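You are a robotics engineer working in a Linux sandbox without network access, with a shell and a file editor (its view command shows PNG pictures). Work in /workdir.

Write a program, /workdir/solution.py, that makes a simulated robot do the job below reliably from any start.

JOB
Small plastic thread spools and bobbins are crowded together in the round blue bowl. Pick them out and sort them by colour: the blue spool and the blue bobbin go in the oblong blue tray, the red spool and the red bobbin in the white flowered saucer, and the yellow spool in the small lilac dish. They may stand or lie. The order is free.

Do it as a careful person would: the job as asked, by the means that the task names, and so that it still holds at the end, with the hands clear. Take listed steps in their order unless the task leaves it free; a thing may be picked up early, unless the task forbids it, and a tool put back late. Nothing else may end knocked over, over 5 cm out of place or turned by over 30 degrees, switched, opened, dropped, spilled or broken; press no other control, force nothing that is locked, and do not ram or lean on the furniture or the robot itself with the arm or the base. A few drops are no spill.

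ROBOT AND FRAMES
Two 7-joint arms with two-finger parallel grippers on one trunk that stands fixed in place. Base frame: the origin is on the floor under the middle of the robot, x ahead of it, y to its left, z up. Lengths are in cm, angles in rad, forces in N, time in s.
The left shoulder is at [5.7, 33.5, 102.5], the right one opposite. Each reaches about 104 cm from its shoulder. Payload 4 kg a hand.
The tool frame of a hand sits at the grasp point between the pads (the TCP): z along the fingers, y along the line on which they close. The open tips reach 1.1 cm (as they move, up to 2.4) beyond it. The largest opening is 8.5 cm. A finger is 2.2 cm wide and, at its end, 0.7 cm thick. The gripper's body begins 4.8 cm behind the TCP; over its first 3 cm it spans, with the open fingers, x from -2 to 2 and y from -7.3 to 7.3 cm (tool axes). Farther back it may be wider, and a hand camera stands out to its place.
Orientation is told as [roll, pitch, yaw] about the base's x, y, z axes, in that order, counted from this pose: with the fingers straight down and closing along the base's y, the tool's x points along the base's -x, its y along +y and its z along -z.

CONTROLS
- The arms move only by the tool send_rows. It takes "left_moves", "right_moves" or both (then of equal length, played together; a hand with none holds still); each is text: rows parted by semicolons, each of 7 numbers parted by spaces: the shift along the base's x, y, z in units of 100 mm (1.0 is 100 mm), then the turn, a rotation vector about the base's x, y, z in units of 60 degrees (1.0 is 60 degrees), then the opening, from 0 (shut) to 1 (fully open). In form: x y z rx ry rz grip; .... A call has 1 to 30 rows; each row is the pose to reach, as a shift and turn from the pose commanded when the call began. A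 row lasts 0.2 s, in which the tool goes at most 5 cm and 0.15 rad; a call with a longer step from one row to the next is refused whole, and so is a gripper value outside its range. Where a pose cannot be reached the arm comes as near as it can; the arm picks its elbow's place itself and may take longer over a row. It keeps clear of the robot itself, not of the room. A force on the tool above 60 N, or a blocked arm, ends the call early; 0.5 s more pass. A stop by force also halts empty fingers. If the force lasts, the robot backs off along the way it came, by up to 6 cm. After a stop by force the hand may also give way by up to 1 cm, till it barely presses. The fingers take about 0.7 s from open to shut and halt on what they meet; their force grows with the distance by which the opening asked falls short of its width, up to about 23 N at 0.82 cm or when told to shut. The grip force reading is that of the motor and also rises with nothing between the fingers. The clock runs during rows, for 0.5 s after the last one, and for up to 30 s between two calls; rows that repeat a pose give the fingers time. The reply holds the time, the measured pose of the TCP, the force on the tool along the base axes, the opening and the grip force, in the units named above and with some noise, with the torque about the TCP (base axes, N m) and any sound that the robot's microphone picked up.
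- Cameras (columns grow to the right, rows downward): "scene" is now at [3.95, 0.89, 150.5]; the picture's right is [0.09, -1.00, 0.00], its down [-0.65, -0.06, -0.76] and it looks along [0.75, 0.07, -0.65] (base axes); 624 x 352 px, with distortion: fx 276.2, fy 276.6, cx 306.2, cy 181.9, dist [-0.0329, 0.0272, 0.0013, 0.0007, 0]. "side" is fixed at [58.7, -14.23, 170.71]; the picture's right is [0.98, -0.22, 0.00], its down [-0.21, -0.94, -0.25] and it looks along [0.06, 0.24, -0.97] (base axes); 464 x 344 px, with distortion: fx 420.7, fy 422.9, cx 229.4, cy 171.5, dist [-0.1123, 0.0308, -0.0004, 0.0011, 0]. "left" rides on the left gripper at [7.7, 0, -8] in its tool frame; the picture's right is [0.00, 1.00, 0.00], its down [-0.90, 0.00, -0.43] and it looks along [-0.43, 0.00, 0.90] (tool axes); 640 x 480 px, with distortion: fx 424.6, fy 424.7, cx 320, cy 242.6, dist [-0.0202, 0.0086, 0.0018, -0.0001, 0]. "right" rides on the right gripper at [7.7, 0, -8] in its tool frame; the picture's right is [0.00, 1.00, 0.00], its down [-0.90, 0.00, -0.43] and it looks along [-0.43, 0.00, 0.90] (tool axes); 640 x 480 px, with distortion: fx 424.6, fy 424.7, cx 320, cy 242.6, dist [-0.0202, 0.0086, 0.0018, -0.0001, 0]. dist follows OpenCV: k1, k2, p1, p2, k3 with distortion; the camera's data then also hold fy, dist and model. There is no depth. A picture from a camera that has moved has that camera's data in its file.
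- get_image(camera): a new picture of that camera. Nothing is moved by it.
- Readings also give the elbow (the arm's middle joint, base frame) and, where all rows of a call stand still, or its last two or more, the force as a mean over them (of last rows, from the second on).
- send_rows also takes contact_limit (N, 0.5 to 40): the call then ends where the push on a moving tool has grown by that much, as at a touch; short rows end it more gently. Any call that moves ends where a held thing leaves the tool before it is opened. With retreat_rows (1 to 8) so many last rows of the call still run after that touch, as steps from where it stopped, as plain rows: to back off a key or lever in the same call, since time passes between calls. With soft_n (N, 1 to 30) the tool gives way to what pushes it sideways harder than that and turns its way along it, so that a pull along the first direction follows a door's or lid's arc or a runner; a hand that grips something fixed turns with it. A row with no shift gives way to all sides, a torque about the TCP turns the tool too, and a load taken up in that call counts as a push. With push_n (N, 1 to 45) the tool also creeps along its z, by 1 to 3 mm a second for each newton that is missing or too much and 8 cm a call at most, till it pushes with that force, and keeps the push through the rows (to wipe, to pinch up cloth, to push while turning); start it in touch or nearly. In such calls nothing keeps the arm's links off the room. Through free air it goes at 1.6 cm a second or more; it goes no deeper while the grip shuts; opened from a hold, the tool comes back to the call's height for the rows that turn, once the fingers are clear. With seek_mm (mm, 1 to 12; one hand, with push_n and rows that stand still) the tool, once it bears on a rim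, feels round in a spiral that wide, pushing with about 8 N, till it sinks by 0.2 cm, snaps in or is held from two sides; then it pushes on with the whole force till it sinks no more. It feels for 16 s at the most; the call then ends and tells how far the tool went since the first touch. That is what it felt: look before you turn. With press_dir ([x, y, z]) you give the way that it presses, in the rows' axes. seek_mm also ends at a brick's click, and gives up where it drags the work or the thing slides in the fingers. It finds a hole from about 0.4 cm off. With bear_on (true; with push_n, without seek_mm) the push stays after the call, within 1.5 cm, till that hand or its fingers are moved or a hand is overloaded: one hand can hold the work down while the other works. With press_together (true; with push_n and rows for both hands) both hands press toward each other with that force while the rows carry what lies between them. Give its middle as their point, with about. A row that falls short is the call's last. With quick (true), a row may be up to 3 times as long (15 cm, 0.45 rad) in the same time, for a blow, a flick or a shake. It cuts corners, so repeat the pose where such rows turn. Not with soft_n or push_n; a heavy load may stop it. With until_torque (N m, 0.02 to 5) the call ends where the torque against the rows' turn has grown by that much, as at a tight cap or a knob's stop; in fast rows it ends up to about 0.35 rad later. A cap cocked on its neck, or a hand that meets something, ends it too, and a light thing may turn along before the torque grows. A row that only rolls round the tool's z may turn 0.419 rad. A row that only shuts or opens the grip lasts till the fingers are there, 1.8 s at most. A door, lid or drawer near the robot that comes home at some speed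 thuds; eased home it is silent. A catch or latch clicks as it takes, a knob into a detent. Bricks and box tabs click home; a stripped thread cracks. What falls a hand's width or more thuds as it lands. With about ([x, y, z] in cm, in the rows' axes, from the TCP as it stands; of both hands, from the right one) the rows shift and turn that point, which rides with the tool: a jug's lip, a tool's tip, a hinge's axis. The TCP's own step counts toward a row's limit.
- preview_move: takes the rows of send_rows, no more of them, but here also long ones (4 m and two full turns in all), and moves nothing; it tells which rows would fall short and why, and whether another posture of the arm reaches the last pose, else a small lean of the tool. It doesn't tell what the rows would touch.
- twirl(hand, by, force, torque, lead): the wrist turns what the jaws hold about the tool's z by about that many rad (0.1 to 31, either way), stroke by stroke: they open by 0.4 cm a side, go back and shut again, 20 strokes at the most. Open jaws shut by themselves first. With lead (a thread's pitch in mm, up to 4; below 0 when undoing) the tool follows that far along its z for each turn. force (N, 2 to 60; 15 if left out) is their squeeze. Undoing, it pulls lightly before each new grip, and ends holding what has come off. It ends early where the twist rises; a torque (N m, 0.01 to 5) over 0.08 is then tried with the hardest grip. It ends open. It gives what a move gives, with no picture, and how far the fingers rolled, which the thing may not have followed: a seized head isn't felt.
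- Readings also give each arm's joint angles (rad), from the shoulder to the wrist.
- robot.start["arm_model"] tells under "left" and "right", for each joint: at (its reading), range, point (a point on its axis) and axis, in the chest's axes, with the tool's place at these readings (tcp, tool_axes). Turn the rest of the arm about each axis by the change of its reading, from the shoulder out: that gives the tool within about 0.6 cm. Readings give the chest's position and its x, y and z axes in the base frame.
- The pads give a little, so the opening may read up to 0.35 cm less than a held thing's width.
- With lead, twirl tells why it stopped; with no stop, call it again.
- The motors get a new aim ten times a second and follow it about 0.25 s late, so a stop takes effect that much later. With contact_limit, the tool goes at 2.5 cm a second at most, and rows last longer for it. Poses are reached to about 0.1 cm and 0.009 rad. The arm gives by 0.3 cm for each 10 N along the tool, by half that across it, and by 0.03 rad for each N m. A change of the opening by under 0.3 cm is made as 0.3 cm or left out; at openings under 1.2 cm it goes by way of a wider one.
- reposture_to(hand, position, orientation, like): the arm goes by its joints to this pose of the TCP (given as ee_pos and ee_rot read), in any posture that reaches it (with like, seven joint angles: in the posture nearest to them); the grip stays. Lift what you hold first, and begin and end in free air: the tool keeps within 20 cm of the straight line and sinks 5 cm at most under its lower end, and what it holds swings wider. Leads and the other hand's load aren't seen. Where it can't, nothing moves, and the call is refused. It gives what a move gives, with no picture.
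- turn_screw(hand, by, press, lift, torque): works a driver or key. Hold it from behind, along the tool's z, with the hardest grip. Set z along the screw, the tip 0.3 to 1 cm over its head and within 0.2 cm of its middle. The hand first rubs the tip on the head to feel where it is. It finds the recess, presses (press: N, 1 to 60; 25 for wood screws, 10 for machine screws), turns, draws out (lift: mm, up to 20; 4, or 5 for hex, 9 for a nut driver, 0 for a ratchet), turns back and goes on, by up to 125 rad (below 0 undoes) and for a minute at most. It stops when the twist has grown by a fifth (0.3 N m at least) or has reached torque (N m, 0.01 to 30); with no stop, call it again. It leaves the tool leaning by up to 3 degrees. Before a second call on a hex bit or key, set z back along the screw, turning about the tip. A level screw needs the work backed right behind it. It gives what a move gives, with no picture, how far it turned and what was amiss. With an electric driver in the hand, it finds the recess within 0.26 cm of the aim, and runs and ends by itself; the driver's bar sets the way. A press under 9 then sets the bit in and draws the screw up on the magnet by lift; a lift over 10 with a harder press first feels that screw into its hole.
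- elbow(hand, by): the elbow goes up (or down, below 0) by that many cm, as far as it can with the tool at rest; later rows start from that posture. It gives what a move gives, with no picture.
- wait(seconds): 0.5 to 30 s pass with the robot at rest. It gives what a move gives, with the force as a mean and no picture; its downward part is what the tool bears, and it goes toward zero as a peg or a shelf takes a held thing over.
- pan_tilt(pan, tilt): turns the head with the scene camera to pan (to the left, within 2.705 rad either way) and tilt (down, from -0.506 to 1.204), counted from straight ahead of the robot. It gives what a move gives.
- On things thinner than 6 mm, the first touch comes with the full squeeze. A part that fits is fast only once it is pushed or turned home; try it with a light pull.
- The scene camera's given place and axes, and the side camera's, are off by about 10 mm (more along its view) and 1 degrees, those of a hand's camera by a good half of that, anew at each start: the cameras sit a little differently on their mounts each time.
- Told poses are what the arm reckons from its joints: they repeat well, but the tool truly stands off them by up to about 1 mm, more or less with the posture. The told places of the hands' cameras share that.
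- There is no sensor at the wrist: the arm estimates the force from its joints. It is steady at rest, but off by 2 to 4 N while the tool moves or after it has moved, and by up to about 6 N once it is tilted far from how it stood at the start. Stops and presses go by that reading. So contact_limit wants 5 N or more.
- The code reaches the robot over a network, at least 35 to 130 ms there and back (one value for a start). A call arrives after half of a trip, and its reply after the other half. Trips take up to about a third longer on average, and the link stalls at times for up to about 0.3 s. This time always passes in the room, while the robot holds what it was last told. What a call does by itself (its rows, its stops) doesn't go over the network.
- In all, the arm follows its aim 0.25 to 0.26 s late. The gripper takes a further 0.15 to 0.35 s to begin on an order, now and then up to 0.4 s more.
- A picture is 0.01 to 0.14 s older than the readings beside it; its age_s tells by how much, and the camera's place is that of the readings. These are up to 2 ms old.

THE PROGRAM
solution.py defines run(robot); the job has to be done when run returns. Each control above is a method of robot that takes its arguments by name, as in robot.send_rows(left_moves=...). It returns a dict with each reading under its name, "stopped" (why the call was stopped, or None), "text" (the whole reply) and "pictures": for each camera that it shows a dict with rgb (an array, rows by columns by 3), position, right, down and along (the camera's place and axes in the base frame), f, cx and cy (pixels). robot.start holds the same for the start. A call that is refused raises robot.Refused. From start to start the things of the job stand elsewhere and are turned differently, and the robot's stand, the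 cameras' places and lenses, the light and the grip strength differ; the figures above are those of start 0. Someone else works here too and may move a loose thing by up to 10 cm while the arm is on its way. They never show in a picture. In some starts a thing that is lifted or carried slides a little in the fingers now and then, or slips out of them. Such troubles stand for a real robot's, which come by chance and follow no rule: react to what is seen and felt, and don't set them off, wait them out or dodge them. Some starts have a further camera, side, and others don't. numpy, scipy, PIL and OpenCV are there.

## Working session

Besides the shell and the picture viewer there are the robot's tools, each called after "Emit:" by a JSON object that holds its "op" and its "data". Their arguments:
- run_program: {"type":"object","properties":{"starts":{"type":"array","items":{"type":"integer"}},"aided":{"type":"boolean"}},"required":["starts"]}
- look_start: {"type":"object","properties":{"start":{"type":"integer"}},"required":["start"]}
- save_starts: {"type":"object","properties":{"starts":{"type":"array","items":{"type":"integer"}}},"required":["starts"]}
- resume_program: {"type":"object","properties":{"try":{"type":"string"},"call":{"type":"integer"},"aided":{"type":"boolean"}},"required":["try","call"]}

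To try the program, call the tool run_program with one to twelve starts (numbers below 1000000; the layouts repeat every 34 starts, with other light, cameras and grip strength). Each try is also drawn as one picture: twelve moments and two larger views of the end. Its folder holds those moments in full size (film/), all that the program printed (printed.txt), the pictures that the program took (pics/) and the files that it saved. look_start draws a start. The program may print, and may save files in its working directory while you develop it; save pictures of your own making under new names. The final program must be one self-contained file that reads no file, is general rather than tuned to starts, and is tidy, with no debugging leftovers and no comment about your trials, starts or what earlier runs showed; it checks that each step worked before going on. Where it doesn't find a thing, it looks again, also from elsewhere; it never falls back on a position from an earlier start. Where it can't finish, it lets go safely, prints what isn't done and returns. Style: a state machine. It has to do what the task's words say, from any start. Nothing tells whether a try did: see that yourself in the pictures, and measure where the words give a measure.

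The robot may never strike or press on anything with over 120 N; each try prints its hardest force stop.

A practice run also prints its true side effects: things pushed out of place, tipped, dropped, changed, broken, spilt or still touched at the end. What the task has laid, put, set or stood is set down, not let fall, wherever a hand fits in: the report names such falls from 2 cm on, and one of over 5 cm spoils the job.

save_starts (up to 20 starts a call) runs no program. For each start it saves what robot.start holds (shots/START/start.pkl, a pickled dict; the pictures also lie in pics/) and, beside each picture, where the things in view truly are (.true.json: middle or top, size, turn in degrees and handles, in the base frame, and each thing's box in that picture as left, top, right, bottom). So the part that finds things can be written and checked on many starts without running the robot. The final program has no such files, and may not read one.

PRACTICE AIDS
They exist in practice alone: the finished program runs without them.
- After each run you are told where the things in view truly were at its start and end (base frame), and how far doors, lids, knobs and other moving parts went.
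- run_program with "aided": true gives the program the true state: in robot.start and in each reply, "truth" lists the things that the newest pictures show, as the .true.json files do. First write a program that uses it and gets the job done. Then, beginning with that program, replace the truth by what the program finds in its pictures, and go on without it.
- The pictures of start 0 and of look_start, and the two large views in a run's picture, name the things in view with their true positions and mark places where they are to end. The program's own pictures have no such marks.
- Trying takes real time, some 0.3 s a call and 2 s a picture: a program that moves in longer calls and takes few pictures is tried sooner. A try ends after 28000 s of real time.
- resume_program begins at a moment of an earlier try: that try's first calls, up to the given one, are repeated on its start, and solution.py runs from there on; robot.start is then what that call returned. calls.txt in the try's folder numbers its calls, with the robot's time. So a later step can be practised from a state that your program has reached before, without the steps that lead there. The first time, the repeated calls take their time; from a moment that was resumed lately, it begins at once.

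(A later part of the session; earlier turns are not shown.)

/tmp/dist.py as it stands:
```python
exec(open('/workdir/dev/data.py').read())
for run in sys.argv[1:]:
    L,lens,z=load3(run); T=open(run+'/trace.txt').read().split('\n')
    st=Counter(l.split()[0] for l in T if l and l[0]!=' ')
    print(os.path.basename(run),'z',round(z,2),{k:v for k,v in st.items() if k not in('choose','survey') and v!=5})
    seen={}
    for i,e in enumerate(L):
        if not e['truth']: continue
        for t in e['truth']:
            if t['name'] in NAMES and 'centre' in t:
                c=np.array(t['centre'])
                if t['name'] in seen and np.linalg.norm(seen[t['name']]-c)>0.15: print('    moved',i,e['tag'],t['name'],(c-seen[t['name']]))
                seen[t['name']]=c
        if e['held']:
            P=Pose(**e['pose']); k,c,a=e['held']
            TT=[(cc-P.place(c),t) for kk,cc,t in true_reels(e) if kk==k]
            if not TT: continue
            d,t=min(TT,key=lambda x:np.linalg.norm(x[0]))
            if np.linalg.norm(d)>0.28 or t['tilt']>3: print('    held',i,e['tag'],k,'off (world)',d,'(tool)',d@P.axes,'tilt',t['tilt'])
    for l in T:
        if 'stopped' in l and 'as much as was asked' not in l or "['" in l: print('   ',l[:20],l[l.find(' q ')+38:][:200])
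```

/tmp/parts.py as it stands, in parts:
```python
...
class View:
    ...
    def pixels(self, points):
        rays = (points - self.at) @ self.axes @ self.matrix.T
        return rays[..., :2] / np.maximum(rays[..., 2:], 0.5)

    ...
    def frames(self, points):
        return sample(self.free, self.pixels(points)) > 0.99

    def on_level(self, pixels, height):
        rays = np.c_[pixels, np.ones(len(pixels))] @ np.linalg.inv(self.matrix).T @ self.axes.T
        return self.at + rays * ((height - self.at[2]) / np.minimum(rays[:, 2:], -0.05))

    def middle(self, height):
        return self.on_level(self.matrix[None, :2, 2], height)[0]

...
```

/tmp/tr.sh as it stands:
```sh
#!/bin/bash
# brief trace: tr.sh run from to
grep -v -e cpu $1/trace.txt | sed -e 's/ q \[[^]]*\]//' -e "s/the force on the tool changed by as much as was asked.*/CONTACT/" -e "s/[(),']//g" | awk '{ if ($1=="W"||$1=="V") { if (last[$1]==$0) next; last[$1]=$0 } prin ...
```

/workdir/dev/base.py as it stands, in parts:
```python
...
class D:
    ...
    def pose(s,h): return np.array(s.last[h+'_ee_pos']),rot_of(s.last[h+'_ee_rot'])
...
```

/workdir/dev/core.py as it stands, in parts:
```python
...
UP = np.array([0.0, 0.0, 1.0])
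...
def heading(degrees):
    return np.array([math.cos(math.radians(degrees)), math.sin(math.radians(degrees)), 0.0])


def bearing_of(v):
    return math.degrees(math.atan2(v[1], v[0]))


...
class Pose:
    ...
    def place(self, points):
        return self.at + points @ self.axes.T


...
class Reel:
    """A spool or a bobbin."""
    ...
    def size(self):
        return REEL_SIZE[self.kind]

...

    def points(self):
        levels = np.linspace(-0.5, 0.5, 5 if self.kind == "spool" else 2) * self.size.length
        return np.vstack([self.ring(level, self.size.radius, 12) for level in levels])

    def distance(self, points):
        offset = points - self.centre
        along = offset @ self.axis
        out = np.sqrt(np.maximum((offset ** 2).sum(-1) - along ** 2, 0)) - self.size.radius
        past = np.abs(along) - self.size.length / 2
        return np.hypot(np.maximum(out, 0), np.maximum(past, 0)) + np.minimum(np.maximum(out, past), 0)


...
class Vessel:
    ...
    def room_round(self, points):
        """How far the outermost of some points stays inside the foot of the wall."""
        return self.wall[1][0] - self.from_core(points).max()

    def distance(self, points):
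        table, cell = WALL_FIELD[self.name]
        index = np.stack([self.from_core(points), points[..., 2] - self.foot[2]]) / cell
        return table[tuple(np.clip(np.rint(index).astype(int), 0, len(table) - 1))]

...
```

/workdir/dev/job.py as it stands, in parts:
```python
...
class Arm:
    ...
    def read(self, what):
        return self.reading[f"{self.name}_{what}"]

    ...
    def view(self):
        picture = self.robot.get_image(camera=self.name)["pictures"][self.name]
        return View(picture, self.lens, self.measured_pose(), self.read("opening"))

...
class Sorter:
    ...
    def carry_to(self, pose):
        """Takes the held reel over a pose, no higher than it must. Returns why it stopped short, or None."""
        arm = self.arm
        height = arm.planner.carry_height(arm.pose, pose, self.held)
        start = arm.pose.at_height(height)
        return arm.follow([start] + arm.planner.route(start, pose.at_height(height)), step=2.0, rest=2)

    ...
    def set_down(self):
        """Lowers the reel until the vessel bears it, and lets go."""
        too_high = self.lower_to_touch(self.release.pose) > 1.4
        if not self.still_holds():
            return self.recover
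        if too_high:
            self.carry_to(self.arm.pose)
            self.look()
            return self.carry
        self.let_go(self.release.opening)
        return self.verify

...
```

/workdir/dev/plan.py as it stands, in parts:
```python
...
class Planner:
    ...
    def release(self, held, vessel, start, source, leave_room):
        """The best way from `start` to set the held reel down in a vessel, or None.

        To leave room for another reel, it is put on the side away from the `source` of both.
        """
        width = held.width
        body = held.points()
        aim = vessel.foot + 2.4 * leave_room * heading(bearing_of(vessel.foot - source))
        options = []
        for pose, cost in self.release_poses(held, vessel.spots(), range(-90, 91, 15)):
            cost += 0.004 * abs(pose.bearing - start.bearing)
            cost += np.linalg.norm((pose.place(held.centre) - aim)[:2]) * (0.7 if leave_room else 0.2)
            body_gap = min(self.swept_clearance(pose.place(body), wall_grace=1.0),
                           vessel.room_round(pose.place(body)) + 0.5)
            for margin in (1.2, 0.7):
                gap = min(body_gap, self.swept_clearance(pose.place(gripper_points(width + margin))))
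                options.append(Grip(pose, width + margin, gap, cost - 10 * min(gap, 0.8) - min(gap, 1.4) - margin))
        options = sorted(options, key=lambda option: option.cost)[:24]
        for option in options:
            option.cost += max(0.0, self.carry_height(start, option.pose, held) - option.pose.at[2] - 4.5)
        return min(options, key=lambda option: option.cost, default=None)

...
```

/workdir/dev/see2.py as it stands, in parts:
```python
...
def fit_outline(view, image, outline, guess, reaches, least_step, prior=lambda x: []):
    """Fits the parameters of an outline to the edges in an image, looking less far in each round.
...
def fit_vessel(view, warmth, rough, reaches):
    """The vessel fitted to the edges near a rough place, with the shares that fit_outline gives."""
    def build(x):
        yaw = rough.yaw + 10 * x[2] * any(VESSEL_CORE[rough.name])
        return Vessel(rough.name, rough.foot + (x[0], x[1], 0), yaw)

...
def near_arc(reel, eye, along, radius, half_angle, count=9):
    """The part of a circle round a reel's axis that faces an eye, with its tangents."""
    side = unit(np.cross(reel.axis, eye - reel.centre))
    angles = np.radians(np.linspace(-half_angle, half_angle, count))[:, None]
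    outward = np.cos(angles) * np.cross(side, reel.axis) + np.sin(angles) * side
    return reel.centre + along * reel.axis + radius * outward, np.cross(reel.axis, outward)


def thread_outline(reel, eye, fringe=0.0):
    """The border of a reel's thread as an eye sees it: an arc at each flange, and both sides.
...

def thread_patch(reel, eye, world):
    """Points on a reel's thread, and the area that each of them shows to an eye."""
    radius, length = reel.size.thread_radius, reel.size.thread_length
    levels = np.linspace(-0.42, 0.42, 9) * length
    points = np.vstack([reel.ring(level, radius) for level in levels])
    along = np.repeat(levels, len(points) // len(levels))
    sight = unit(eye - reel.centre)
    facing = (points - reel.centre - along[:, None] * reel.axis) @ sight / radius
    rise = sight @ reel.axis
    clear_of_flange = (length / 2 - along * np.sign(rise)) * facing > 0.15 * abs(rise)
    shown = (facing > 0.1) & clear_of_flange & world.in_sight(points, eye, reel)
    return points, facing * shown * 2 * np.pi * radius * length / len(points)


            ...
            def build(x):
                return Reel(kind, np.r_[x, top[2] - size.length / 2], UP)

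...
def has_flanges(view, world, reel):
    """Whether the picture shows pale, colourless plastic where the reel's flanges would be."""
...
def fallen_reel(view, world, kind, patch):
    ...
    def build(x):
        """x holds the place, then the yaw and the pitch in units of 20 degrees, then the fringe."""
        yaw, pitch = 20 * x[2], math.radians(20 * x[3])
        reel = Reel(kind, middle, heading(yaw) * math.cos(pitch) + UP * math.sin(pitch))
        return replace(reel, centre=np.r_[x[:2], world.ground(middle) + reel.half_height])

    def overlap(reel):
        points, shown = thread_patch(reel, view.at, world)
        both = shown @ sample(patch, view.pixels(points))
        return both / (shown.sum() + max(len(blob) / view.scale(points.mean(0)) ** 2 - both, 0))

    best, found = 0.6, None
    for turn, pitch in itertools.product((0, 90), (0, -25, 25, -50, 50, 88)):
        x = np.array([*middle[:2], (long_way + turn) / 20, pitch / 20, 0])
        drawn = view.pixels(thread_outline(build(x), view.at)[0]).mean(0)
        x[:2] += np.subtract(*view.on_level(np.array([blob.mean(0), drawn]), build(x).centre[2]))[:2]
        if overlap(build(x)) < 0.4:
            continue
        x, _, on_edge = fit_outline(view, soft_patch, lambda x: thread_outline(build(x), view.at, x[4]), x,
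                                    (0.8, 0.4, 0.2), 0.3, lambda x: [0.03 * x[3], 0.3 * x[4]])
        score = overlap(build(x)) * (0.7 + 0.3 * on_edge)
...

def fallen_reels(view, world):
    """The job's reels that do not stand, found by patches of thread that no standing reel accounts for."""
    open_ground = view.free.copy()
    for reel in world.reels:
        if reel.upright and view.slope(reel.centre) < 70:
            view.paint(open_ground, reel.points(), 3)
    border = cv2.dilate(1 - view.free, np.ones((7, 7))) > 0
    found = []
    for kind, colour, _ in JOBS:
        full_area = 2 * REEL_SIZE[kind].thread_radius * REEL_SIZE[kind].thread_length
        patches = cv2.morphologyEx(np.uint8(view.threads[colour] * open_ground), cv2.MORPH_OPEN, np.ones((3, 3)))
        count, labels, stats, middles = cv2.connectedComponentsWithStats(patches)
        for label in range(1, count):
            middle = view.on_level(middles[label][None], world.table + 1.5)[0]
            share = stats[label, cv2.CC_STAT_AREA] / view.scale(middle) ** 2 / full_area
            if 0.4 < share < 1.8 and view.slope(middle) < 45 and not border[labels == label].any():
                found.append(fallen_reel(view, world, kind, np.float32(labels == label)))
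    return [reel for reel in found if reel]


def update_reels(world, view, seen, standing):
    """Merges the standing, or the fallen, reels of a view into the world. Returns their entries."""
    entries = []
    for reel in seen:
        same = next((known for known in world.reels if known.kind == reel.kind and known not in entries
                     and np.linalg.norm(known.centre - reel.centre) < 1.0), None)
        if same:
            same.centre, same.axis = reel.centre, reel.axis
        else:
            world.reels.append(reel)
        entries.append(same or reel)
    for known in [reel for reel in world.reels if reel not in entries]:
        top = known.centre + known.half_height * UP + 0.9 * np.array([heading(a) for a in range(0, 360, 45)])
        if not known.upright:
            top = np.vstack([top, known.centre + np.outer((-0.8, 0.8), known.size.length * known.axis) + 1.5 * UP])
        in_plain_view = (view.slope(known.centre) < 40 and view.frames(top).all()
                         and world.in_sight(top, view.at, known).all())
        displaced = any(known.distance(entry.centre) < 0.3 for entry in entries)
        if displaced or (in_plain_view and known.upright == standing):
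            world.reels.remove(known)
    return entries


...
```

Emit:
{"op": "run_program", "data": {"starts": [23,24,25,27,28,29,31,32], "aided": true}}

```text
start 23: the program ran to its end; ended at 316 s after 181 calls; force stops 0; side effects: none; picture: runs/011_start23/film.png
truly, at the start (base frame, cm): thread spool middle [74.4, -2.9, 78.1], turned -90.0 degrees; bobbin tray top [79.7, -21.3, 75.2], turned 45.0 degrees; thread spool middle [74.4, 2.5, 78.1], turned -90.0 degrees; pin saucer top [74.1, 19.6, 75.6], turned -74.0 degrees; thread spool middle [76.7, -0.2, 78.1], turned -90.0 degrees; lilac dish top [87.0, -5.2, 75.4], turned -90.0 degrees; wound bobbin middle [71.5, -1.8, 76.0], turned -90.0 degrees; wound bobbin middle [71.5, 1.4, 76.0], turned -90.0 degrees; bobbin tray middle [79.7, -21.3, 75.8], turned 45.0 degrees; button bowl middle [74.0, -0.2, 76.7], turned -90.0 degrees
truly, at the end (base frame, cm): thread spool middle [80.5, -22.3, 76.6], turned -53.0 degrees; bobbin tray top [79.8, -21.2, 75.2], turned 45.0 degrees; thread spool middle [74.4, 21.5, 78.4], turned -39.0 degrees; pin saucer top [74.1, 19.6, 75.6], turned -74.0 degrees; thread spool middle [88.2, -4.6, 78.1], turned -66.0 degrees; lilac dish top [87.4, -5.0, 75.4], turned -89.0 degrees; wound bobbin middle [77.6, -19.0, 76.0], turned -152.0 degrees; wound bobbin middle [72.8, 18.3, 76.2], turned 18.0 degrees; flowered saucer middle [74.1, 19.6, 76.4], turned -74.0 degrees
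drop ('spool', 'blue') 0.39
drop ('spool', 'yellow') 0.99
All five are sorted.

start 24: the program ran to its end; ended at 300 s after 166 calls; force stops 0; side effects: none; picture: runs/011_start24/film.png
truly, at the start (base frame, cm): thread spool middle [69.4, -2.9, 78.1], turned -90.0 degrees; bobbin tray top [78.4, -19.8, 75.2], turned -74.0 degrees; thread spool middle [69.4, 2.5, 78.1], turned -90.0 degrees; pin saucer top [69.5, 22.1, 75.6], turned 150.0 degrees; thread spool middle [71.7, -0.2, 78.1], turned -90.0 degrees; lilac dish top [81.3, -8.1, 75.4], turned 111.0 degrees; wound bobbin middle [66.5, -1.8, 76.0], turned -90.0 degrees; wound bobbin middle [66.5, 1.4, 76.0], turned -90.0 degrees; flowered saucer middle [69.5, 22.1, 76.4], turned 150.0 degrees; button bowl middle [69.0, -0.2, 76.7], turned -90.0 degrees; thread spool middle [82.5, 9.8, 77.7], turned -90.0 degrees; bobbin tray middle [78.4, -19.8, 75.8], turned -74.0 degrees; lilac dish middle [81.3, -8.1, 76.1], turned 111.0 degrees
truly, at the end (base frame, cm): thread spool middle [79.0, -21.0, 78.1], turned -149.0 degrees; bobbin tray top [78.5, -19.8, 75.2], turned -74.0 degrees; thread spool middle [69.0, -2.1, 76.6], turned 179.0 degrees; pin saucer top [69.5, 22.1, 75.6], turned 150.0 degrees; thread spool middle [81.3, -8.1, 78.1], turned -72.0 degrees; lilac dish top [81.3, -8.1, 75.4], turned 111.0 degrees; wound bobbin middle [75.3, -20.7, 76.0], turned -80.0 degrees; wound bobbin middle [69.7, 23.2, 76.2], turned 64.0 degrees; flowered saucer middle [69.5, 22.1, 76.4], turned 150.0 degrees
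drop ('spool', 'red') 0.01
drop ('bobbin', 'red') 0.19
Not done: the red spool is not in the saucer.

start 25: the program ran to its end; ended at 318 s after 173 calls; force stops 0; side effects: none; picture: runs/011_start25/film.png
truly, at the start (base frame, cm): thread spool middle [64.4, -2.9, 78.1], turned -90.0 degrees; bobbin tray top [65.8, -26.0, 75.2], turned 21.0 degrees; thread spool middle [64.4, 2.5, 78.1], turned -90.0 degrees; pin saucer top [65.0, 19.9, 75.6], turned -16.0 degrees; thread spool middle [66.7, -0.2, 78.1], turned -90.0 degrees; lilac dish top [77.0, -5.2, 75.4], turned -90.0 degrees; wound bobbin middle [61.5, -1.8, 76.0], turned -90.0 degrees; wound bobbin middle [61.5, 1.4, 76.0], turned -90.0 degrees; flowered saucer middle [65.0, 19.9, 76.4], turned -16.0 degrees; button bowl middle [64.0, -0.2, 76.7], turned -90.0 degrees; thread spool middle [77.5, 9.8, 77.7], turned -90.0 degrees; bobbin tray middle [65.8, -26.0, 75.8], turned 21.0 degrees; lilac dish middle [77.0, -5.2, 76.1], turned -90.0 degrees
truly, at the end (base frame, cm): thread spool middle [65.8, -27.2, 77.3], turned 125.0 degrees; bobbin tray top [65.9, -26.0, 75.2], turned 21.0 degrees; thread spool middle [65.1, 21.7, 78.4], turned -33.0 degrees; pin saucer top [65.0, 19.9, 75.6], turned -16.0 degrees; thread spool middle [77.1, -5.3, 78.1], turned -69.0 degrees; lilac dish top [77.0, -5.2, 75.4], turned -90.0 degrees; wound bobbin middle [64.8, -23.1, 76.0], turned -179.0 degrees; wound bobbin middle [65.1, 17.9, 76.2], turned -52.0 degrees; bobbin tray middle [65.9, -26.0, 75.8], turned 21.0 degrees; flowered saucer middle [65.0, 19.9, 76.4], turned -16.0 degrees
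drop ('spool', 'blue') 0.16
drop ('bobbin', 'red') 0.0
All five are sorted.

start 27: the program ran to its end; ended at 268 s after 146 calls; force stops 0; side effects: none; picture: runs/011_start27/film.png
truly, at the start (base frame, cm): thread spool middle [69.4, -7.9, 78.1], turned -90.0 degrees; bobbin tray top [73.3, -27.0, 75.2], turned -70.0 degrees; thread spool middle [69.4, -2.5, 78.1], turned -90.0 degrees; pin saucer top [69.0, 18.7, 75.6], turned 71.0 degrees; thread spool middle [71.7, -5.2, 78.1], turned -90.0 degrees; lilac dish top [81.4, -14.7, 75.4], turned -175.0 degrees; wound bobbin middle [66.5, -6.8, 76.0], turned -90.0 degrees; wound bobbin middle [66.5, -3.6, 76.0], turned -90.0 degrees; flowered saucer middle [69.0, 18.7, 76.4], turned 71.0 degrees; button bowl middle [69.0, -5.2, 76.7], turned -90.0 degrees; bobbin tray middle [73.3, -27.0, 75.8], turned -70.0 degrees; thread spool middle [82.5, 4.8, 77.7], turned -90.0 degrees
truly, at the end (base frame, cm): thread spool middle [73.7, -28.0, 78.1], turned -178.0 degrees; bobbin tray top [73.3, -27.1, 75.2], turned -70.0 degrees; thread spool middle [69.1, 20.6, 78.4], turned -48.0 degrees; pin saucer top [69.0, 18.7, 75.6], turned 71.0 degrees; thread spool middle [81.5, -14.7, 78.1], turned -76.0 degrees; lilac dish top [81.4, -14.7, 75.4], turned -175.0 degrees; wound bobbin middle [70.3, -28.0, 76.0], turned -90.0 degrees; wound bobbin middle [68.9, 16.8, 76.2], turned -118.0 degrees; bobbin tray middle [73.3, -27.1, 75.8], turned -70.0 degrees; flowered saucer middle [69.0, 18.7, 76.4], turned 71.0 degrees
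drop ('spool', 'blue') 0.11
drop ('spool', 'red') 0.0
All five are sorted.

start 28: the program ran to its end; ended at 264 s after 147 calls; force stops 0; side effects: none; picture: runs/011_start28/film.png
truly, at the start (base frame, cm): thread spool middle [74.4, -2.9, 78.1], turned -90.0 degrees; bobbin tray top [73.7, -14.6, 75.2], turned -89.0 degrees; thread spool middle [74.4, 2.5, 78.1], turned -90.0 degrees; pin saucer top [77.6, 28.0, 75.6], turned 42.0 degrees; thread spool middle [76.7, -0.2, 78.1], turned -90.0 degrees; lilac dish top [87.0, -5.2, 75.4], turned -90.0 degrees; wound bobbin middle [71.5, -1.8, 76.0], turned -90.0 degrees; wound bobbin middle [71.5, 1.4, 76.0], turned -90.0 degrees; bobbin tray middle [73.7, -14.6, 75.8], turned -89.0 degrees; button bowl middle [74.0, -0.2, 76.7], turned -90.0 degrees; flowered saucer middle [77.6, 28.0, 76.4], turned 42.0 degrees
truly, at the end (base frame, cm): thread spool middle [73.7, -15.8, 78.1], turned -135.0 degrees; bobbin tray top [73.7, -14.7, 75.2], turned -88.0 degrees; thread spool middle [77.6, 28.6, 76.9], turned -93.0 degrees; pin saucer top [77.6, 28.0, 75.6], turned 42.0 degrees; thread spool middle [87.0, -5.1, 78.1], turned -71.0 degrees; lilac dish top [87.0, -5.2, 75.4], turned -90.0 degrees; wound bobbin middle [70.4, -14.6, 76.0], turned -113.0 degrees; wound bobbin middle [77.4, 26.3, 76.2], turned -102.0 degrees; flowered saucer middle [77.6, 28.0, 76.4], turned 42.0 degrees
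drop ('spool', 'red') 0.63
drop ('bobbin', 'red') 0.08
All five are sorted.

start 29: the program ran to its end; ended at 309 s after 171 calls; force stops 0; side effects: none; picture: runs/011_start29/film.png
truly, at the start (base frame, cm): thread spool middle [74.4, 2.1, 78.1], turned -90.0 degrees; bobbin tray top [73.8, -11.0, 75.2], turned 139.0 degrees; thread spool middle [74.4, 7.5, 78.1], turned -90.0 degrees; pin saucer top [73.5, 32.6, 75.6], turned -159.0 degrees; thread spool middle [76.7, 4.8, 78.1], turned -90.0 degrees; lilac dish top [87.0, -0.2, 75.4], turned -90.0 degrees; wound bobbin middle [71.5, 3.2, 76.0], turned -90.0 degrees; wound bobbin middle [71.5, 6.4, 76.0], turned -90.0 degrees; flowered saucer middle [73.5, 32.6, 76.4], turned -159.0 degrees
truly, at the end (base frame, cm): thread spool middle [77.1, -2.5, 76.2], turned -50.0 degrees; bobbin tray top [73.7, -11.2, 75.2], turned 139.0 degrees; thread spool middle [72.8, 33.7, 76.9], turned -80.0 degrees; pin saucer top [73.4, 32.6, 75.6], turned -158.0 degrees; thread spool middle [87.1, -0.2, 78.1], turned -128.0 degrees; lilac dish top [87.0, -0.2, 75.4], turned -90.0 degrees; wound bobbin middle [73.6, -12.9, 76.0], turned -161.0 degrees; wound bobbin middle [73.4, 30.6, 76.2], turned -115.0 degrees; flowered saucer middle [73.4, 32.6, 76.4], turned -158.0 degrees
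drop ('spool', 'blue') 0.48
drop ('spool', 'red') 0.0
Not done: the blue spool is not in the tray.

start 31: the program ran to its end; ended at 266 s after 147 calls; force stops 0; side effects: none; picture: runs/011_start31/film.png
truly, at the start (base frame, cm): thread spool middle [69.4, -2.9, 78.1], turned -90.0 degrees; bobbin tray top [68.3, -16.4, 75.2], turned -113.0 degrees; thread spool middle [69.4, 2.5, 78.1], turned -90.0 degrees; pin saucer top [70.0, 25.2, 75.6], turned -44.0 degrees; thread spool middle [71.7, -0.2, 78.1], turned -90.0 degrees; lilac dish top [81.4, -2.2, 75.4], turned 41.0 degrees; wound bobbin middle [66.5, -1.8, 76.0], turned -90.0 degrees; wound bobbin middle [66.5, 1.4, 76.0], turned -90.0 degrees; bobbin tray middle [68.3, -16.4, 75.8], turned -113.0 degrees; flowered saucer middle [70.0, 25.2, 76.4], turned -44.0 degrees; button bowl middle [69.0, -0.2, 76.7], turned -90.0 degrees; thread spool middle [82.5, 9.8, 77.7], turned -90.0 degrees; lilac dish middle [81.4, -2.2, 76.1], turned 41.0 degrees
truly, at the end (base frame, cm): thread spool middle [69.8, -17.2, 76.6], turned -31.0 degrees; bobbin tray top [68.4, -16.8, 75.2], turned -116.0 degrees; thread spool middle [69.8, 27.1, 78.4], turned -28.0 degrees; pin saucer top [69.9, 25.1, 75.6], turned -45.0 degrees; thread spool middle [81.3, -2.1, 78.1], turned -67.0 degrees; lilac dish top [81.4, -2.2, 75.4], turned 41.0 degrees; wound bobbin middle [65.4, -15.7, 76.0], turned -177.0 degrees; wound bobbin middle [69.8, 23.2, 76.2], turned -124.0 degrees; flowered saucer middle [69.9, 25.1, 76.4], turned -45.0 degrees; bobbin tray middle [68.4, -16.8, 75.8], turned -116.0 degrees
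drop ('spool', 'blue') 0.87
drop ('bobbin', 'blue') 0.19
All five are sorted.

start 32: the program ran to its end; ended at 330 s after 194 calls; force stops 0; side effects: none; picture: runs/011_start32/film.png
truly, at the start (base frame, cm): thread spool middle [74.4, -7.9, 78.1], turned -90.0 degrees; bobbin tray top [79.3, -25.1, 75.2], turned 18.0 degrees; thread spool middle [74.4, -2.5, 78.1], turned -90.0 degrees; pin saucer top [77.5, 18.2, 75.6], turned -110.0 degrees; thread spool middle [76.7, -5.2, 78.1], turned -90.0 degrees; lilac dish top [87.0, -10.2, 75.4], turned -90.0 degrees; wound bobbin middle [71.5, -6.8, 76.0], turned -90.0 degrees; wound bobbin middle [71.5, -3.6, 76.0], turned -90.0 degrees; flowered saucer middle [77.5, 18.2, 76.4], turned -110.0 degrees; button bowl middle [74.0, -5.2, 76.7], turned -90.0 degrees; thread spool middle [87.5, 4.8, 77.7], turned -90.0 degrees
truly, at the end (base frame, cm): thread spool middle [79.5, -26.2, 76.6], turned 111.0 degrees; bobbin tray top [79.4, -25.1, 75.2], turned 18.0 degrees; thread spool middle [77.5, 20.0, 78.4], turned -39.0 degrees; pin saucer top [77.5, 18.2, 75.6], turned -110.0 degrees; thread spool middle [79.6, -15.5, 76.2], turned 71.0 degrees; lilac dish top [87.1, -10.1, 75.4], turned -91.0 degrees; wound bobbin middle [78.6, -22.8, 76.0], turned -165.0 degrees; wound bobbin middle [76.2, 16.7, 76.2], turned 3.0 degrees
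drop ('spool', 'blue') 0.85
drop ('spool', 'yellow') 0.41
Not done: the yellow spool is not in the dish.
```

```bash
cd /workdir; python3 /tmp/dist.py runs/011_* | grep -v 'tilt [0-9]$' | cut -c1-230; /tmp/tr.sh runs/011_start24 | grep -v -e '^      V' -e 'send.*open 8.5' | awk '/DROP/{f=1} f' | head -32 | cut -c1-200; echo; /tmp/tr.sh runs/011_start32 | grep -v -e '^      V' -e 'send.*open 8.5' | awk '/DROP spool yellow/{f=1} f' | head -24 | cut -c1-220
```

```text
011_start23 z 74.96 {'approach': 8, 'hover': 8, 'descend': 7, 'grasp': 7, 'lift': 7, 'carry': 12, 'DROP': 2, 'recover': 2, 'set_down': 9, 'put_back': 1, 'search': 4, 'inspect': 1, 'check': 1}
    moved 13 recover lilac dish [0.4 0.2 0. ]
    held 16 lift spool off (world) [ 0.15  0.29 -1.13] (tool) [-0.16 -0.03  1.17] tilt 90
    held 17 carry spool off (world) [ 0.41  0.57 -0.99] (tool) [-0.15 -0.    1.21] tilt 68
    held 18 set_down spool off (world) [ 0.32  0.58 -0.94] (tool) [-0.14 -0.08  1.14] tilt 68
    held 19 carry spool off (world) [ 0.34  0.5  -1.01] (tool) [-0.23 -0.01  1.16] tilt 68
    held 20 set_down spool off (world) [ 0.32  0.53 -1.03] (tool) [-0.23 -0.05  1.18] tilt 68
    held 21 carry spool off (world) [ 0.3   0.5  -0.93] (tool) [-0.19 -0.05  1.08] tilt 68
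    held 22 set_down spool off (world) [ 0.32  0.52 -0.98] (tool) [-0.21 -0.04  1.13] tilt 68
    held 23 carry spool off (world) [ 0.41  0.54 -0.97] (tool) [-0.15  0.01  1.17] tilt 68
    held 24 set_down spool off (world) [ 0.43  0.6  -0.98] (tool) [-0.11 -0.01  1.22] tilt 68
    held 25 carry spool off (world) [ 0.43  0.59 -0.99] (tool) [-0.12 -0.    1.22] tilt 68
    held 26 set_down spool off (world) [ 0.36  0.56 -1.  ] (tool) [-0.17 -0.03  1.19] tilt 68
    held 34 lift spool off (world) [-0.11  0.05 -0.43] (tool) [-0.23 -0.01  0.38] tilt 90
    held 35 carry spool off (world) [-0.07 -0.05 -0.33] (tool) [-0.17 -0.    0.3 ] tilt 94
011_start24 z 75.05 {'approach': 12, 'hover': 12, 'descend': 6, 'grasp': 6, 'lift': 6, 'carry': 6, 'set_down': 4, 'verify': 4, 'DROP': 2, 'recover': 2, 'inspect': 2, 'check': 1}
    held 48 lift bobbin off (world) [-0.05 -0.04 -0.03] (tool) [0.02 0.06 0.04] tilt 180
    held 49 carry bobbin off (world) [-0.01 -0.07 -0.05] (tool) [0.06 0.02 0.06] tilt 180
011_start25 z 74.93 {'approach': 9, 'hover': 8, 'descend': 8, 'grasp': 7, 'lift': 7, 'carry': 10, 'DROP': 2, 'recover': 2, 'set_down': 8, 'search': 2, 'inspect': 2, 'check': 1}
    held 16 lift spool off (world) [-0.11  0.25 -0.5 ] (tool) [-0.27 -0.01  0.5 ] tilt 90
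    held 17 carry spool off (world) [-0.41 -0.04 -0.44] (tool) [-0.29 -0.    0.53] tilt 105
    held 18 set_down spool off (world) [-0.39 -0.08 -0.42] (tool) [-0.28  0.04  0.5 ] tilt 105
    held 19 carry spool off (world) [-0.38 -0.07 -0.4 ] (tool) [-0.27  0.03  0.48] tilt 105
    held 20 set_down spool off (world) [-0.34 -0.09 -0.46] (tool) [-0.22  0.06  0.53] tilt 105
    held 21 carry spool off (world) [-0.36 -0.13 -0.48] (tool) [-0.24  0.09  0.55] tilt 105
    held 22 set_down spool off (world) [-0.38 -0.11 -0.48] (tool) [-0.26  0.07  0.56] tilt 105
    held 23 carry spool off (world) [-0.37 -0.07 -0.38] (tool) [-0.27  0.04  0.46] tilt 105
011_start27 z 75.0 {'approach': 7, 'hover': 7, 'descend': 7, 'grasp': 7, 'lift': 7, 'carry': 7, 'DROP': 2, 'recover': 2, 'inspect': 2, 'check': 1}
011_start28 z 74.79 {'approach': 7, 'hover': 7, 'descend': 7, 'grasp': 7, 'lift': 7, 'carry': 7, 'DROP': 2, 'recover': 2, 'inspect': 1, 'search': 1, 'check': 1}
    held 21 lift spool off (world) [0.08 0.03 0.21] (tool) [ 0.09 -0.07 -0.19] tilt 90
    held 22 carry spool off (world) [0.03 0.04 0.23] (tool) [ 0.09 -0.04 -0.21] tilt 89
    held 37 carry bobbin off (world) [0.   0.21 0.24] (tool) [-0.12 -0.03 -0.29] tilt 10
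011_start29 z 74.94 {'approach': 13, 'hover': 13, 'descend': 9, 'grasp': 7, 'lift': 7, 'carry': 6, 'DROP': 2, 'recover': 3, 'set_down': 4, 'verify': 4, 'inspect': 2, 'search': 2, 'check': 1}
    moved 13 recover bobbin tray [ 0.  -0.2  0. ]
    moved 28 lift button bowl [0.2 0.7 0. ]
    held 28 lift spool off (world) [-2.55  1.32  0.11] (tool) [-2.59  0.62 -1.08] tilt 34
    held 29 carry spool off (world) [-2.75 -0.7   0.1 ] (tool) [-2.55  0.65 -1.06] tilt 34
        259.8 send right ] stopped in row 5 (right hand): the held thing left the tool; the commanded pose is now the measured one 
011_start31 z 74.81 {'approach': 7, 'hover': 7, 'descend': 7, 'grasp': 7, 'lift': 7, 'carry': 7, 'DROP': 2, 'recover': 2, 'search': 1, 'inspect': 1, 'check': 1}
    moved 16 lift bobbin tray [ 0.  -0.5  0. ]
    held 16 lift spool off (world) [0.2  0.05 0.69] (tool) [ 0.1   0.01 -0.71] tilt 74
    held 17 carry spool off (world) [0.1  0.02 0.66] (tool) [ 0.17  0.07 -0.64] tilt 88
011_start32 z 74.91 {'approach': 15, 'hover': 8, 'descend': 7, 'grasp': 7, 'lift': 6, 'carry': 6, 'DROP': 2, 'recover': 2, 'search': 19, 'set_down': 4, 'verify': 4, 'inspect': 1, 'check': 1}
    held 18 lift spool off (world) [ 0.04 -0.01  0.12] (tool) [ 0.08  0.04 -0.1 ] tilt 121
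    held 19 carry spool off (world) [ 0.02 -0.05  0.09] (tool) [ 0.03  0.05 -0.08] tilt 101
DROP spool red saucer t=0.01
      R [ 78.83 -20.94  80.48] b10 l10 o3.9 c1.16
      H [-0.15 -0.    2.49] [-0.09 -0.    1.  ] {red: 11294}
recover spool red saucer left
    pic 18
      W s yellow [71.9 -0.1 78.2] | s green [82.7 9.9 77.8] | b red [66.7 1.5 76.1] | b None [66.4 -1.7 76.1] | s blue [79.1 -20.9 78.0] | s red [69.2 -1.8 76.8] ax[0.04 1.0 -0.03]
choose spool red saucer left
approach spool yellow dish right
    pic 19
      W s yellow [71.9 -0.1 78.2] | s green [82.7 9.9 77.8] | b red [66.6 1.5 76.1] | b None [66.3 -1.8 76.1] | s blue [79.1 -20.9 78.0] | s red [69.2 -1.9 76.8] ax[0.03 1.0 -0.03]
hover spool yellow dish right
    119.0 send right pos [71.61 -0.1 84.54] open 4.25 F [0.5 -1.3 -2.0]  
    pic 20
      W s yellow [71.9 -0.1 78.2] | s green [82.7 9.9 77.8] | b red [66.7 1.5 76.1] | b None [66.4 -1.7 76.1] | s blue [79.1 -20.9 78.0] | s red [69.2 -1.9 76.8] ax[0.03 1.0 -0.03]
      G [71.62 -0.12 80.05] b-0 l20 r0 o4.2 c0.98
descend spool yellow dish right
    121.7 send right pos [71.61 -0.14 80.01] open 4.25 F [2.0 -1.1 0.0]  
grasp spool yellow dish right
    123.4 send right pos [71.63 -0.14 80.07] open 2.69 F [1.9 -1.0 -0.4]  
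      H [-0.38 -0.    1.83] [-0.34  0.    0.94] {yellow: 5575}
lift spool yellow dish right
    125.0 send right pos [71.6 -0.16 84.18] open 2.69 F [-1.1 -1.3 0.2]  
    pic 21
      W s green [82.7 9.9 77.8] | b red [66.7 1.5 76.1] | b None [66.4 -1.7 76.1] | s blue [79.1 -20.9 78.0] | s red [69.2 -1.9 76.8] ax[0.03 1.0 -0.03]
      H [-0.38 -0.    1.83] [-0.34  0.    0.94] {yellow: 8422}
carry spool yellow dish right
    127.7 send right pos [81.26 -8.18 84.15] open 2.69 F [-0.6 0.2 -0.7]  
    pic 22
      R [81.26 -8.18 80.05] b19 l20 o3.4 c0.80
      H [-0.38 -0.    1.83] [-0.34  0.    0.94] {yellow: 8443}
set_down spool yellow dish right
    129.9 send right pos [81.21 -8.18 81.02] open 2.69 F [0.3 1.0 -0.6]  

DROP spool yellow dish t=0.41
      R [77.21 20.08 80.7 ] b-11 l20 o3.9 c1.75
      H [-0.55 -0.    1.75] [-0.5  -0.    0.87] {yellow: 5298}
recover spool yellow dish right
    pic 30
choose spool yellow dish right
search spool yellow dish right
    pic 31
      W b red [71.5 -3.6 75.9] | b blue [71.4 -6.9 75.9] | s green [87.5 4.7 77.7] | s blue [79.3 -26.2 76.7] ax[-0.95 -0.28 0.13] | s red [77.6 19.9 78.3] | s yellow [79.8 -15.4 77.0] ax[-0
choose spool yellow dish right
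approach spool yellow dish right
    pic 32
      W b red [71.5 -3.6 75.9] | b blue [71.4 -6.9 75.9] | s green [87.5 4.7 77.7] | s blue [79.3 -26.2 76.7] ax[-0.95 -0.28 0.13] | s red [77.6 19.9 78.3]
choose spool yellow dish right
search spool yellow dish right
    pic 33
      W b red [71.5 -3.7 75.9] | b blue [71.5 -6.9 75.9] | s green [87.5 4.7 77.7] | s red [77.6 19.9 78.3] | s yellow [79.6 -15.6 76.2] ax[-0.94 0.33 0.03]
choose spool yellow dish right
search spool yellow dish right
    pic 34
      W b red [71.5 -3.7 75.9] | b blue [71.5 -6.9 75.9] | s green [87.5 4.7 77.7] | s red [77.6 19.9 78.3] | s blue [79.3 -26.3 76.5] ax[-0.94 -0.33 0.05] | s yellow [79.7 -15.8 77.2] ax[-0
choose spool yellow dish right
approach spool yellow dish right
    pic 35
```

```bash
cd /workdir; python3 /tmp/tf1.py runs/011_* | sed -e 's/array//' > /tmp/c.txt; grep -e '<<<<' -e Counter /tmp/c.txt;  /tmp/tr.sh runs/011_start24 | grep -v -e '^      [VW]' | awk '/approach spool red/{n++} n>=2' | head -12 | cut -c1-200; grep -n -A8 'approach (.spool., .red' runs/011_start24/trace.txt | sed -n 11,22p | cut -c1-330
```

```text
start25 14 spool [65.1 -9.6 76.2] 90 26.0 slope 1 -> ('spool', ([ 0.04, -0.27,  0.63]), 115, -15) 0.6 <<<<
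start29 25 spool [77.3  7.5 78.3] 41 -97.0 slope 40 -> ('spool', ([ 0.47,  0.42, -0.59]), -172, -42) 0.5 <<<<
start29 26 spool [77.3  7.5 78.3] 41 -97.0 slope 4 -> ('spool', ([ 1.88,  0.27, -0.21]), 0, 90) 1.4 <<<<
start31 13 spool [ 64.3 -15.4  77.3] 76 -31.0 slope 10 -> ('spool', ([-0.18,  0.12, -0.57]), 54, -10) 0.7 <<<<
start32 31 spool [ 79.6 -15.5  76.2] 90 71.0 slope 13 -> ('spool', ([0.17, 0.09, 0.8 ]), 165, -19) 1.3 <<<<
start32 59 spool [ 79.6 -15.5  76.2] 90 71.0 slope 23 -> ('spool', ([ 0.05, -0.34,  0.68]), 154, -16) 1.4 <<<<
Counter({'good': 102, 'bad': 6})
approach spool red saucer right
    139.1 send right pos [65.87 -3.53 90.04] open 8.47 F [0.0 1.5 -3.4]  
    pic 24
hover spool red saucer right
    143.1 send right pos [68.99 -3.17 84.52] open 3.65 F [-0.4 -0.2 0.9]  
    pic 25
      G [71.62 -0.12 80.05] b-0 l20 r0 o4.2 c0.98
choose spool red saucer right
search spool red saucer right
    146.1 send right pos [65.78 -4.76 94.53] open 8.47 F [-0.3 -0.8 -2.3]  
    pic 26
choose spool red saucer right
176:approach ('spool', 'red', 'saucer') right
177-    139.1 send right pos [65.87, -3.53, 90.04] open 8.47 F [0.0, 1.5, -3.4] q [0.5, 0.7, 0.0, 1.4, -0.0, 0.6, 0.0]  
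178-    pic 24
179-      W s green [82.7, 9.9, 77.8] | b red [66.6, 1.5, 76.1] | b None [66.4, -1.7, 76.1] | s blue [79.1, -20.9, 78.0] | s red [69.1, -1.9, 76.9] ax[0.04, 1.0, -0.06] | s yellow [81.5, -8.0, 78.2]
180-      V bowl [69.13, -0.07, 75.05] 0 | saucer [69.7, 22.25, 75.05] 0 | dish [81.53, -8.0, 75.05] 0 | tray [78.62, -19.7, 75.05] 15
181-      cpu 1.1
182-hover ('spool', 'red', 'saucer') right
183-    143.1 send right pos [68.99, -3.17, 84.52] open 3.65 F [-0.4, -0.2, 0.9] q [0.1, 1.2, -0.5, 0.6, 0.0, 1.4, 1.2]  
184-    pic 25
--
199:approach ('spool', 'red', 'saucer') right
200-    148.6 send right pos [65.8, -3.43, 92.51] open 8.47 F [-0.6, -1.1, 1.0] q [0.4, 0.7, -0.0, 1.4, 0.0, 0.6, -0.0]  
```

View /tmp/v/m.png

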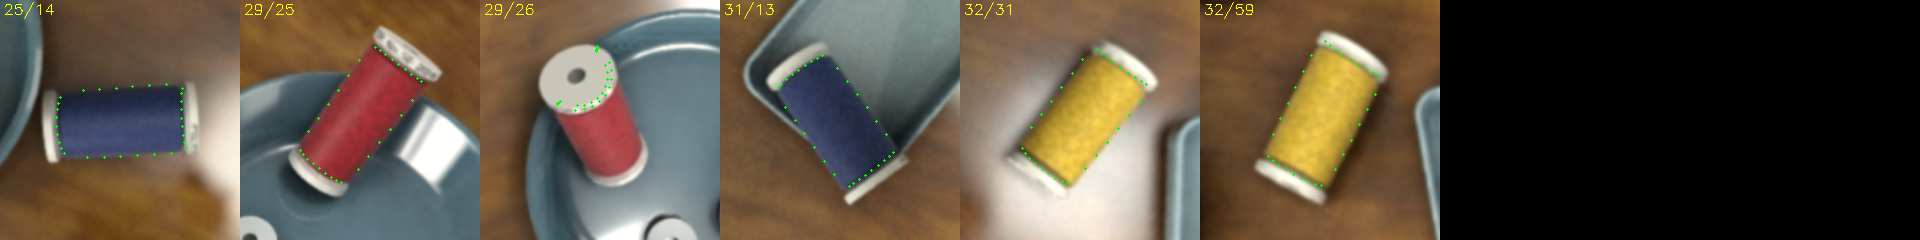

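```bash
cd /workdir/dev; python3 - <<'E'
def sub(f,a,b):
    s=open(f).read(); assert s.count(a)==1,(f,a,s.count(a)); open(f,'w').write(s.replace(a,b))
def cut(f,a,b,new):
    s=open(f).read(); i=s.index(a); j=s.index(b,i); open(f,'w').write(s[:i]+new+s[j:])
sub('see2.py','''def thread_patch(''','''def ends_outline(reel, eye):
    """The silhouette of a reel's two ends: the far rim of a face that the eye sees, else the near rim."""
    parts = []
    for along in (-reel.size.length / 2, reel.size.length / 2):
        face_shows = along * (eye - reel.centre - along * reel.axis) @ reel.axis > 0
        parts.append(near_arc(reel, eye, along, reel.size.radius * (-1 if face_shows else 1), 55))
    points, tangents = (np.vstack(part) for part in zip(*parts))
    return points, tangents, np.ones(len(points), bool)


def thread_patch(''')
cut('see2.py','''    best, found = 0.6, None
    for turn, pitch''','def fallen_reels','''    def fitted(yaw, pitch):
        """The best reel of a given pitch, and how well it agrees with the picture."""
        x = np.array([*middle[:2], yaw / 20, 0.0])
        drawn = view.pixels(thread_outline(build(x, pitch), view.at)[0]).mean(0)
        x[:2] += np.subtract(*view.on_level(np.array([blob.mean(0), drawn]), build(x, pitch).centre[2]))[:2]
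        if overlap(build(x, pitch)) < 0.45:
            return 0.0, pitch, None
        x, _, on_thread = fit_outline(view, soft_patch, lambda x: thread_outline(build(x, pitch), view.at, x[3]),
                                      x, (0.6, 0.25), 0.3, lambda x: [0.3 * x[3]])
        reel = build(x, pitch)
        _, _, on_ends = fit_outline(view, view.shade, lambda _: ends_outline(reel, view.at), x, (), 0.15)
        return overlap(reel) * (0.6 + 0.2 * on_thread + 0.2 * on_ends) + 0.02 * (pitch == 0), pitch, reel

    def best_of(attitudes):
        return max((fitted(yaw, pitch) for yaw, pitch in attitudes), key=lambda fit: fit[0])

    score, pitch, reel = best_of(itertools.product((long_way, long_way + 90), (0, -20, 20, -42, 42, 88)))
    if not reel or reel.upright:
        return None
    score, _, reel = best_of((bearing_of(reel.axis), pitch + more) for more in range(-15, 16, 5))
    plausible = score > 0.55 and view.frames(reel.points()).mean() > 0.9 and has_flanges(view, world, reel)
    return reel if plausible else None


''')
cut('see2.py','''    def build(x):
        """x holds the place, then''','''        reel = Reel(kind, middle, heading(yaw)''','''    def build(x, pitch):
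        """x holds the place, the yaw in units of 20 degrees, and the fringe."""
        yaw, pitch = 20 * x[2], math.radians(pitch)
''')
sub('see2.py','(0, -20, 20, -42, 42, 88)','(0, -20, 20, -37, 37, 88)')
sub('see2.py','''    open_ground = view.free.copy()
    for reel in world.reels:
        if reel.upright and view.slope''','''    world = replace(world, reels=[reel for reel in world.reels if reel.upright])
    open_ground = view.free.copy()
    for reel in world.reels:
        if view.slope''')
sub('see2.py','''        displaced = any(known.distance(entry.centre) < 0.3 for entry in entries)''','''        displaced = any(known.distance(entry.spine()).min() < 0.3 for entry in entries)''')
sub('core.py','''    def points(self):
        levels''','''    def spine(self):
        """Points on the axis, well inside the ends."""
        return self.centre + np.outer((-1, 0, 1), (self.size.length / 2 - 0.6) * self.axis)

    def points(self):
        levels''')
sub('plan.py','vessel.room_round(pose.place(body)) + 0.5','vessel.room_round(pose.place(body)) + 0.1')
sub('job.py','''        if too_high:
            self.carry_to(self.arm.pose)
''','''        if too_high:  # something is in the way, or the reel has slid down in the fingers
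            self.held = replace(self.held, centre=self.held.centre - 1.1 * UP @ self.arm.pose.axes)
            self.carry_to(self.arm.pose)
''')
E
cd /workdir; (python3 /tmp/tf1.py runs/010_* | sed -e 's/array//' > /tmp/a.txt &  python3 /tmp/tf1.py runs/011_* | sed -e 's/array//' > /tmp/b.txt; wait); grep -h -e '<<<<' -e Counter /tmp/a.txt /tmp/b.txt; cat /tmp/a.txt /tmp/b.txt | python3 -c "
import sys,re,collections
C=collections.Counter(); T=[]
for l in sys.stdin:
    m=re.match(r'\S+ \d+ (\w+) \[.*?\] (\d+) .*, (-?\d+)\) ([\d.]+)',l)
    if m: C[abs(abs(int(m[3]))-abs(90-int(m[2])))]+=1; T.append(float(m[4]))
print(sorted(C.items()),max(T),sum(T)/len(T))"
```

```text
start25 109 spool [ 65.3 -27.6  77.3] 105 78.0 slope 10 -> ('spool', ([ 0.3 , -0.05, -0.92]), -157, 0) 0.8 <<<<
start29 39 spool [73.   3.1 76.6] 90 164.0 slope 9 -> None 0.0 <<<<
start29 40 spool [ 73.1 -11.6  76.6] 90 63.0 slope 27 -> None 0.7 <<<<
Counter({'good': 88, 'miss': 2, 'bad': 1})
start29 18 spool [77.3  7.5 78.3] 41 -97.0 slope 7 -> ('spool', ([ 0.32,  0.35, -1.04]), -167, -15) 0.9 <<<<
start29 25 spool [77.3  7.5 78.3] 41 -97.0 slope 40 -> ('spool', ([ 0.51,  0.42, -0.5 ]), -173, -47) 0.8 <<<<
start29 26 spool [77.3  7.5 78.3] 41 -97.0 slope 4 -> ('spool', ([-0.23,  0.07, -0.85]), -174, 20) 1.6 <<<<
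start31 14 spool [ 64.3 -15.4  77.3] 76 -31.0 slope 0 -> ('spool', ([-0.13,  0.13, -0.58]), 54, -10) 0.7 <<<<
start32 14 spool [ 84.4 -14.6  77.5] 121 96.0 slope 1 -> ('spool', ([-0.07, -0.2 , -1.34]), 58, 0) 0.9 <<<<
start32 15 spool [ 84.4 -14.6  77.5] 121 96.0 slope 8 -> ('spool', ([-0.1 , -0.28, -1.34]), 54, 0) 0.9 <<<<
start32 16 spool [ 84.4 -14.6  77.5] 121 96.0 slope 1 -> ('spool', ([-0.  , -0.06, -1.11]), 57, 5) 1.0 <<<<
Counter({'good': 101, 'bad': 7})
[(0, 104), (1, 10), (2, 2), (3, 3), (4, 3), (5, 39), (6, 7), (7, 1), (10, 18), (11, 1), (15, 3), (20, 1), (26, 1), (29, 1), (31, 2), (34, 1)] 1.8 0.8446700507614213
```

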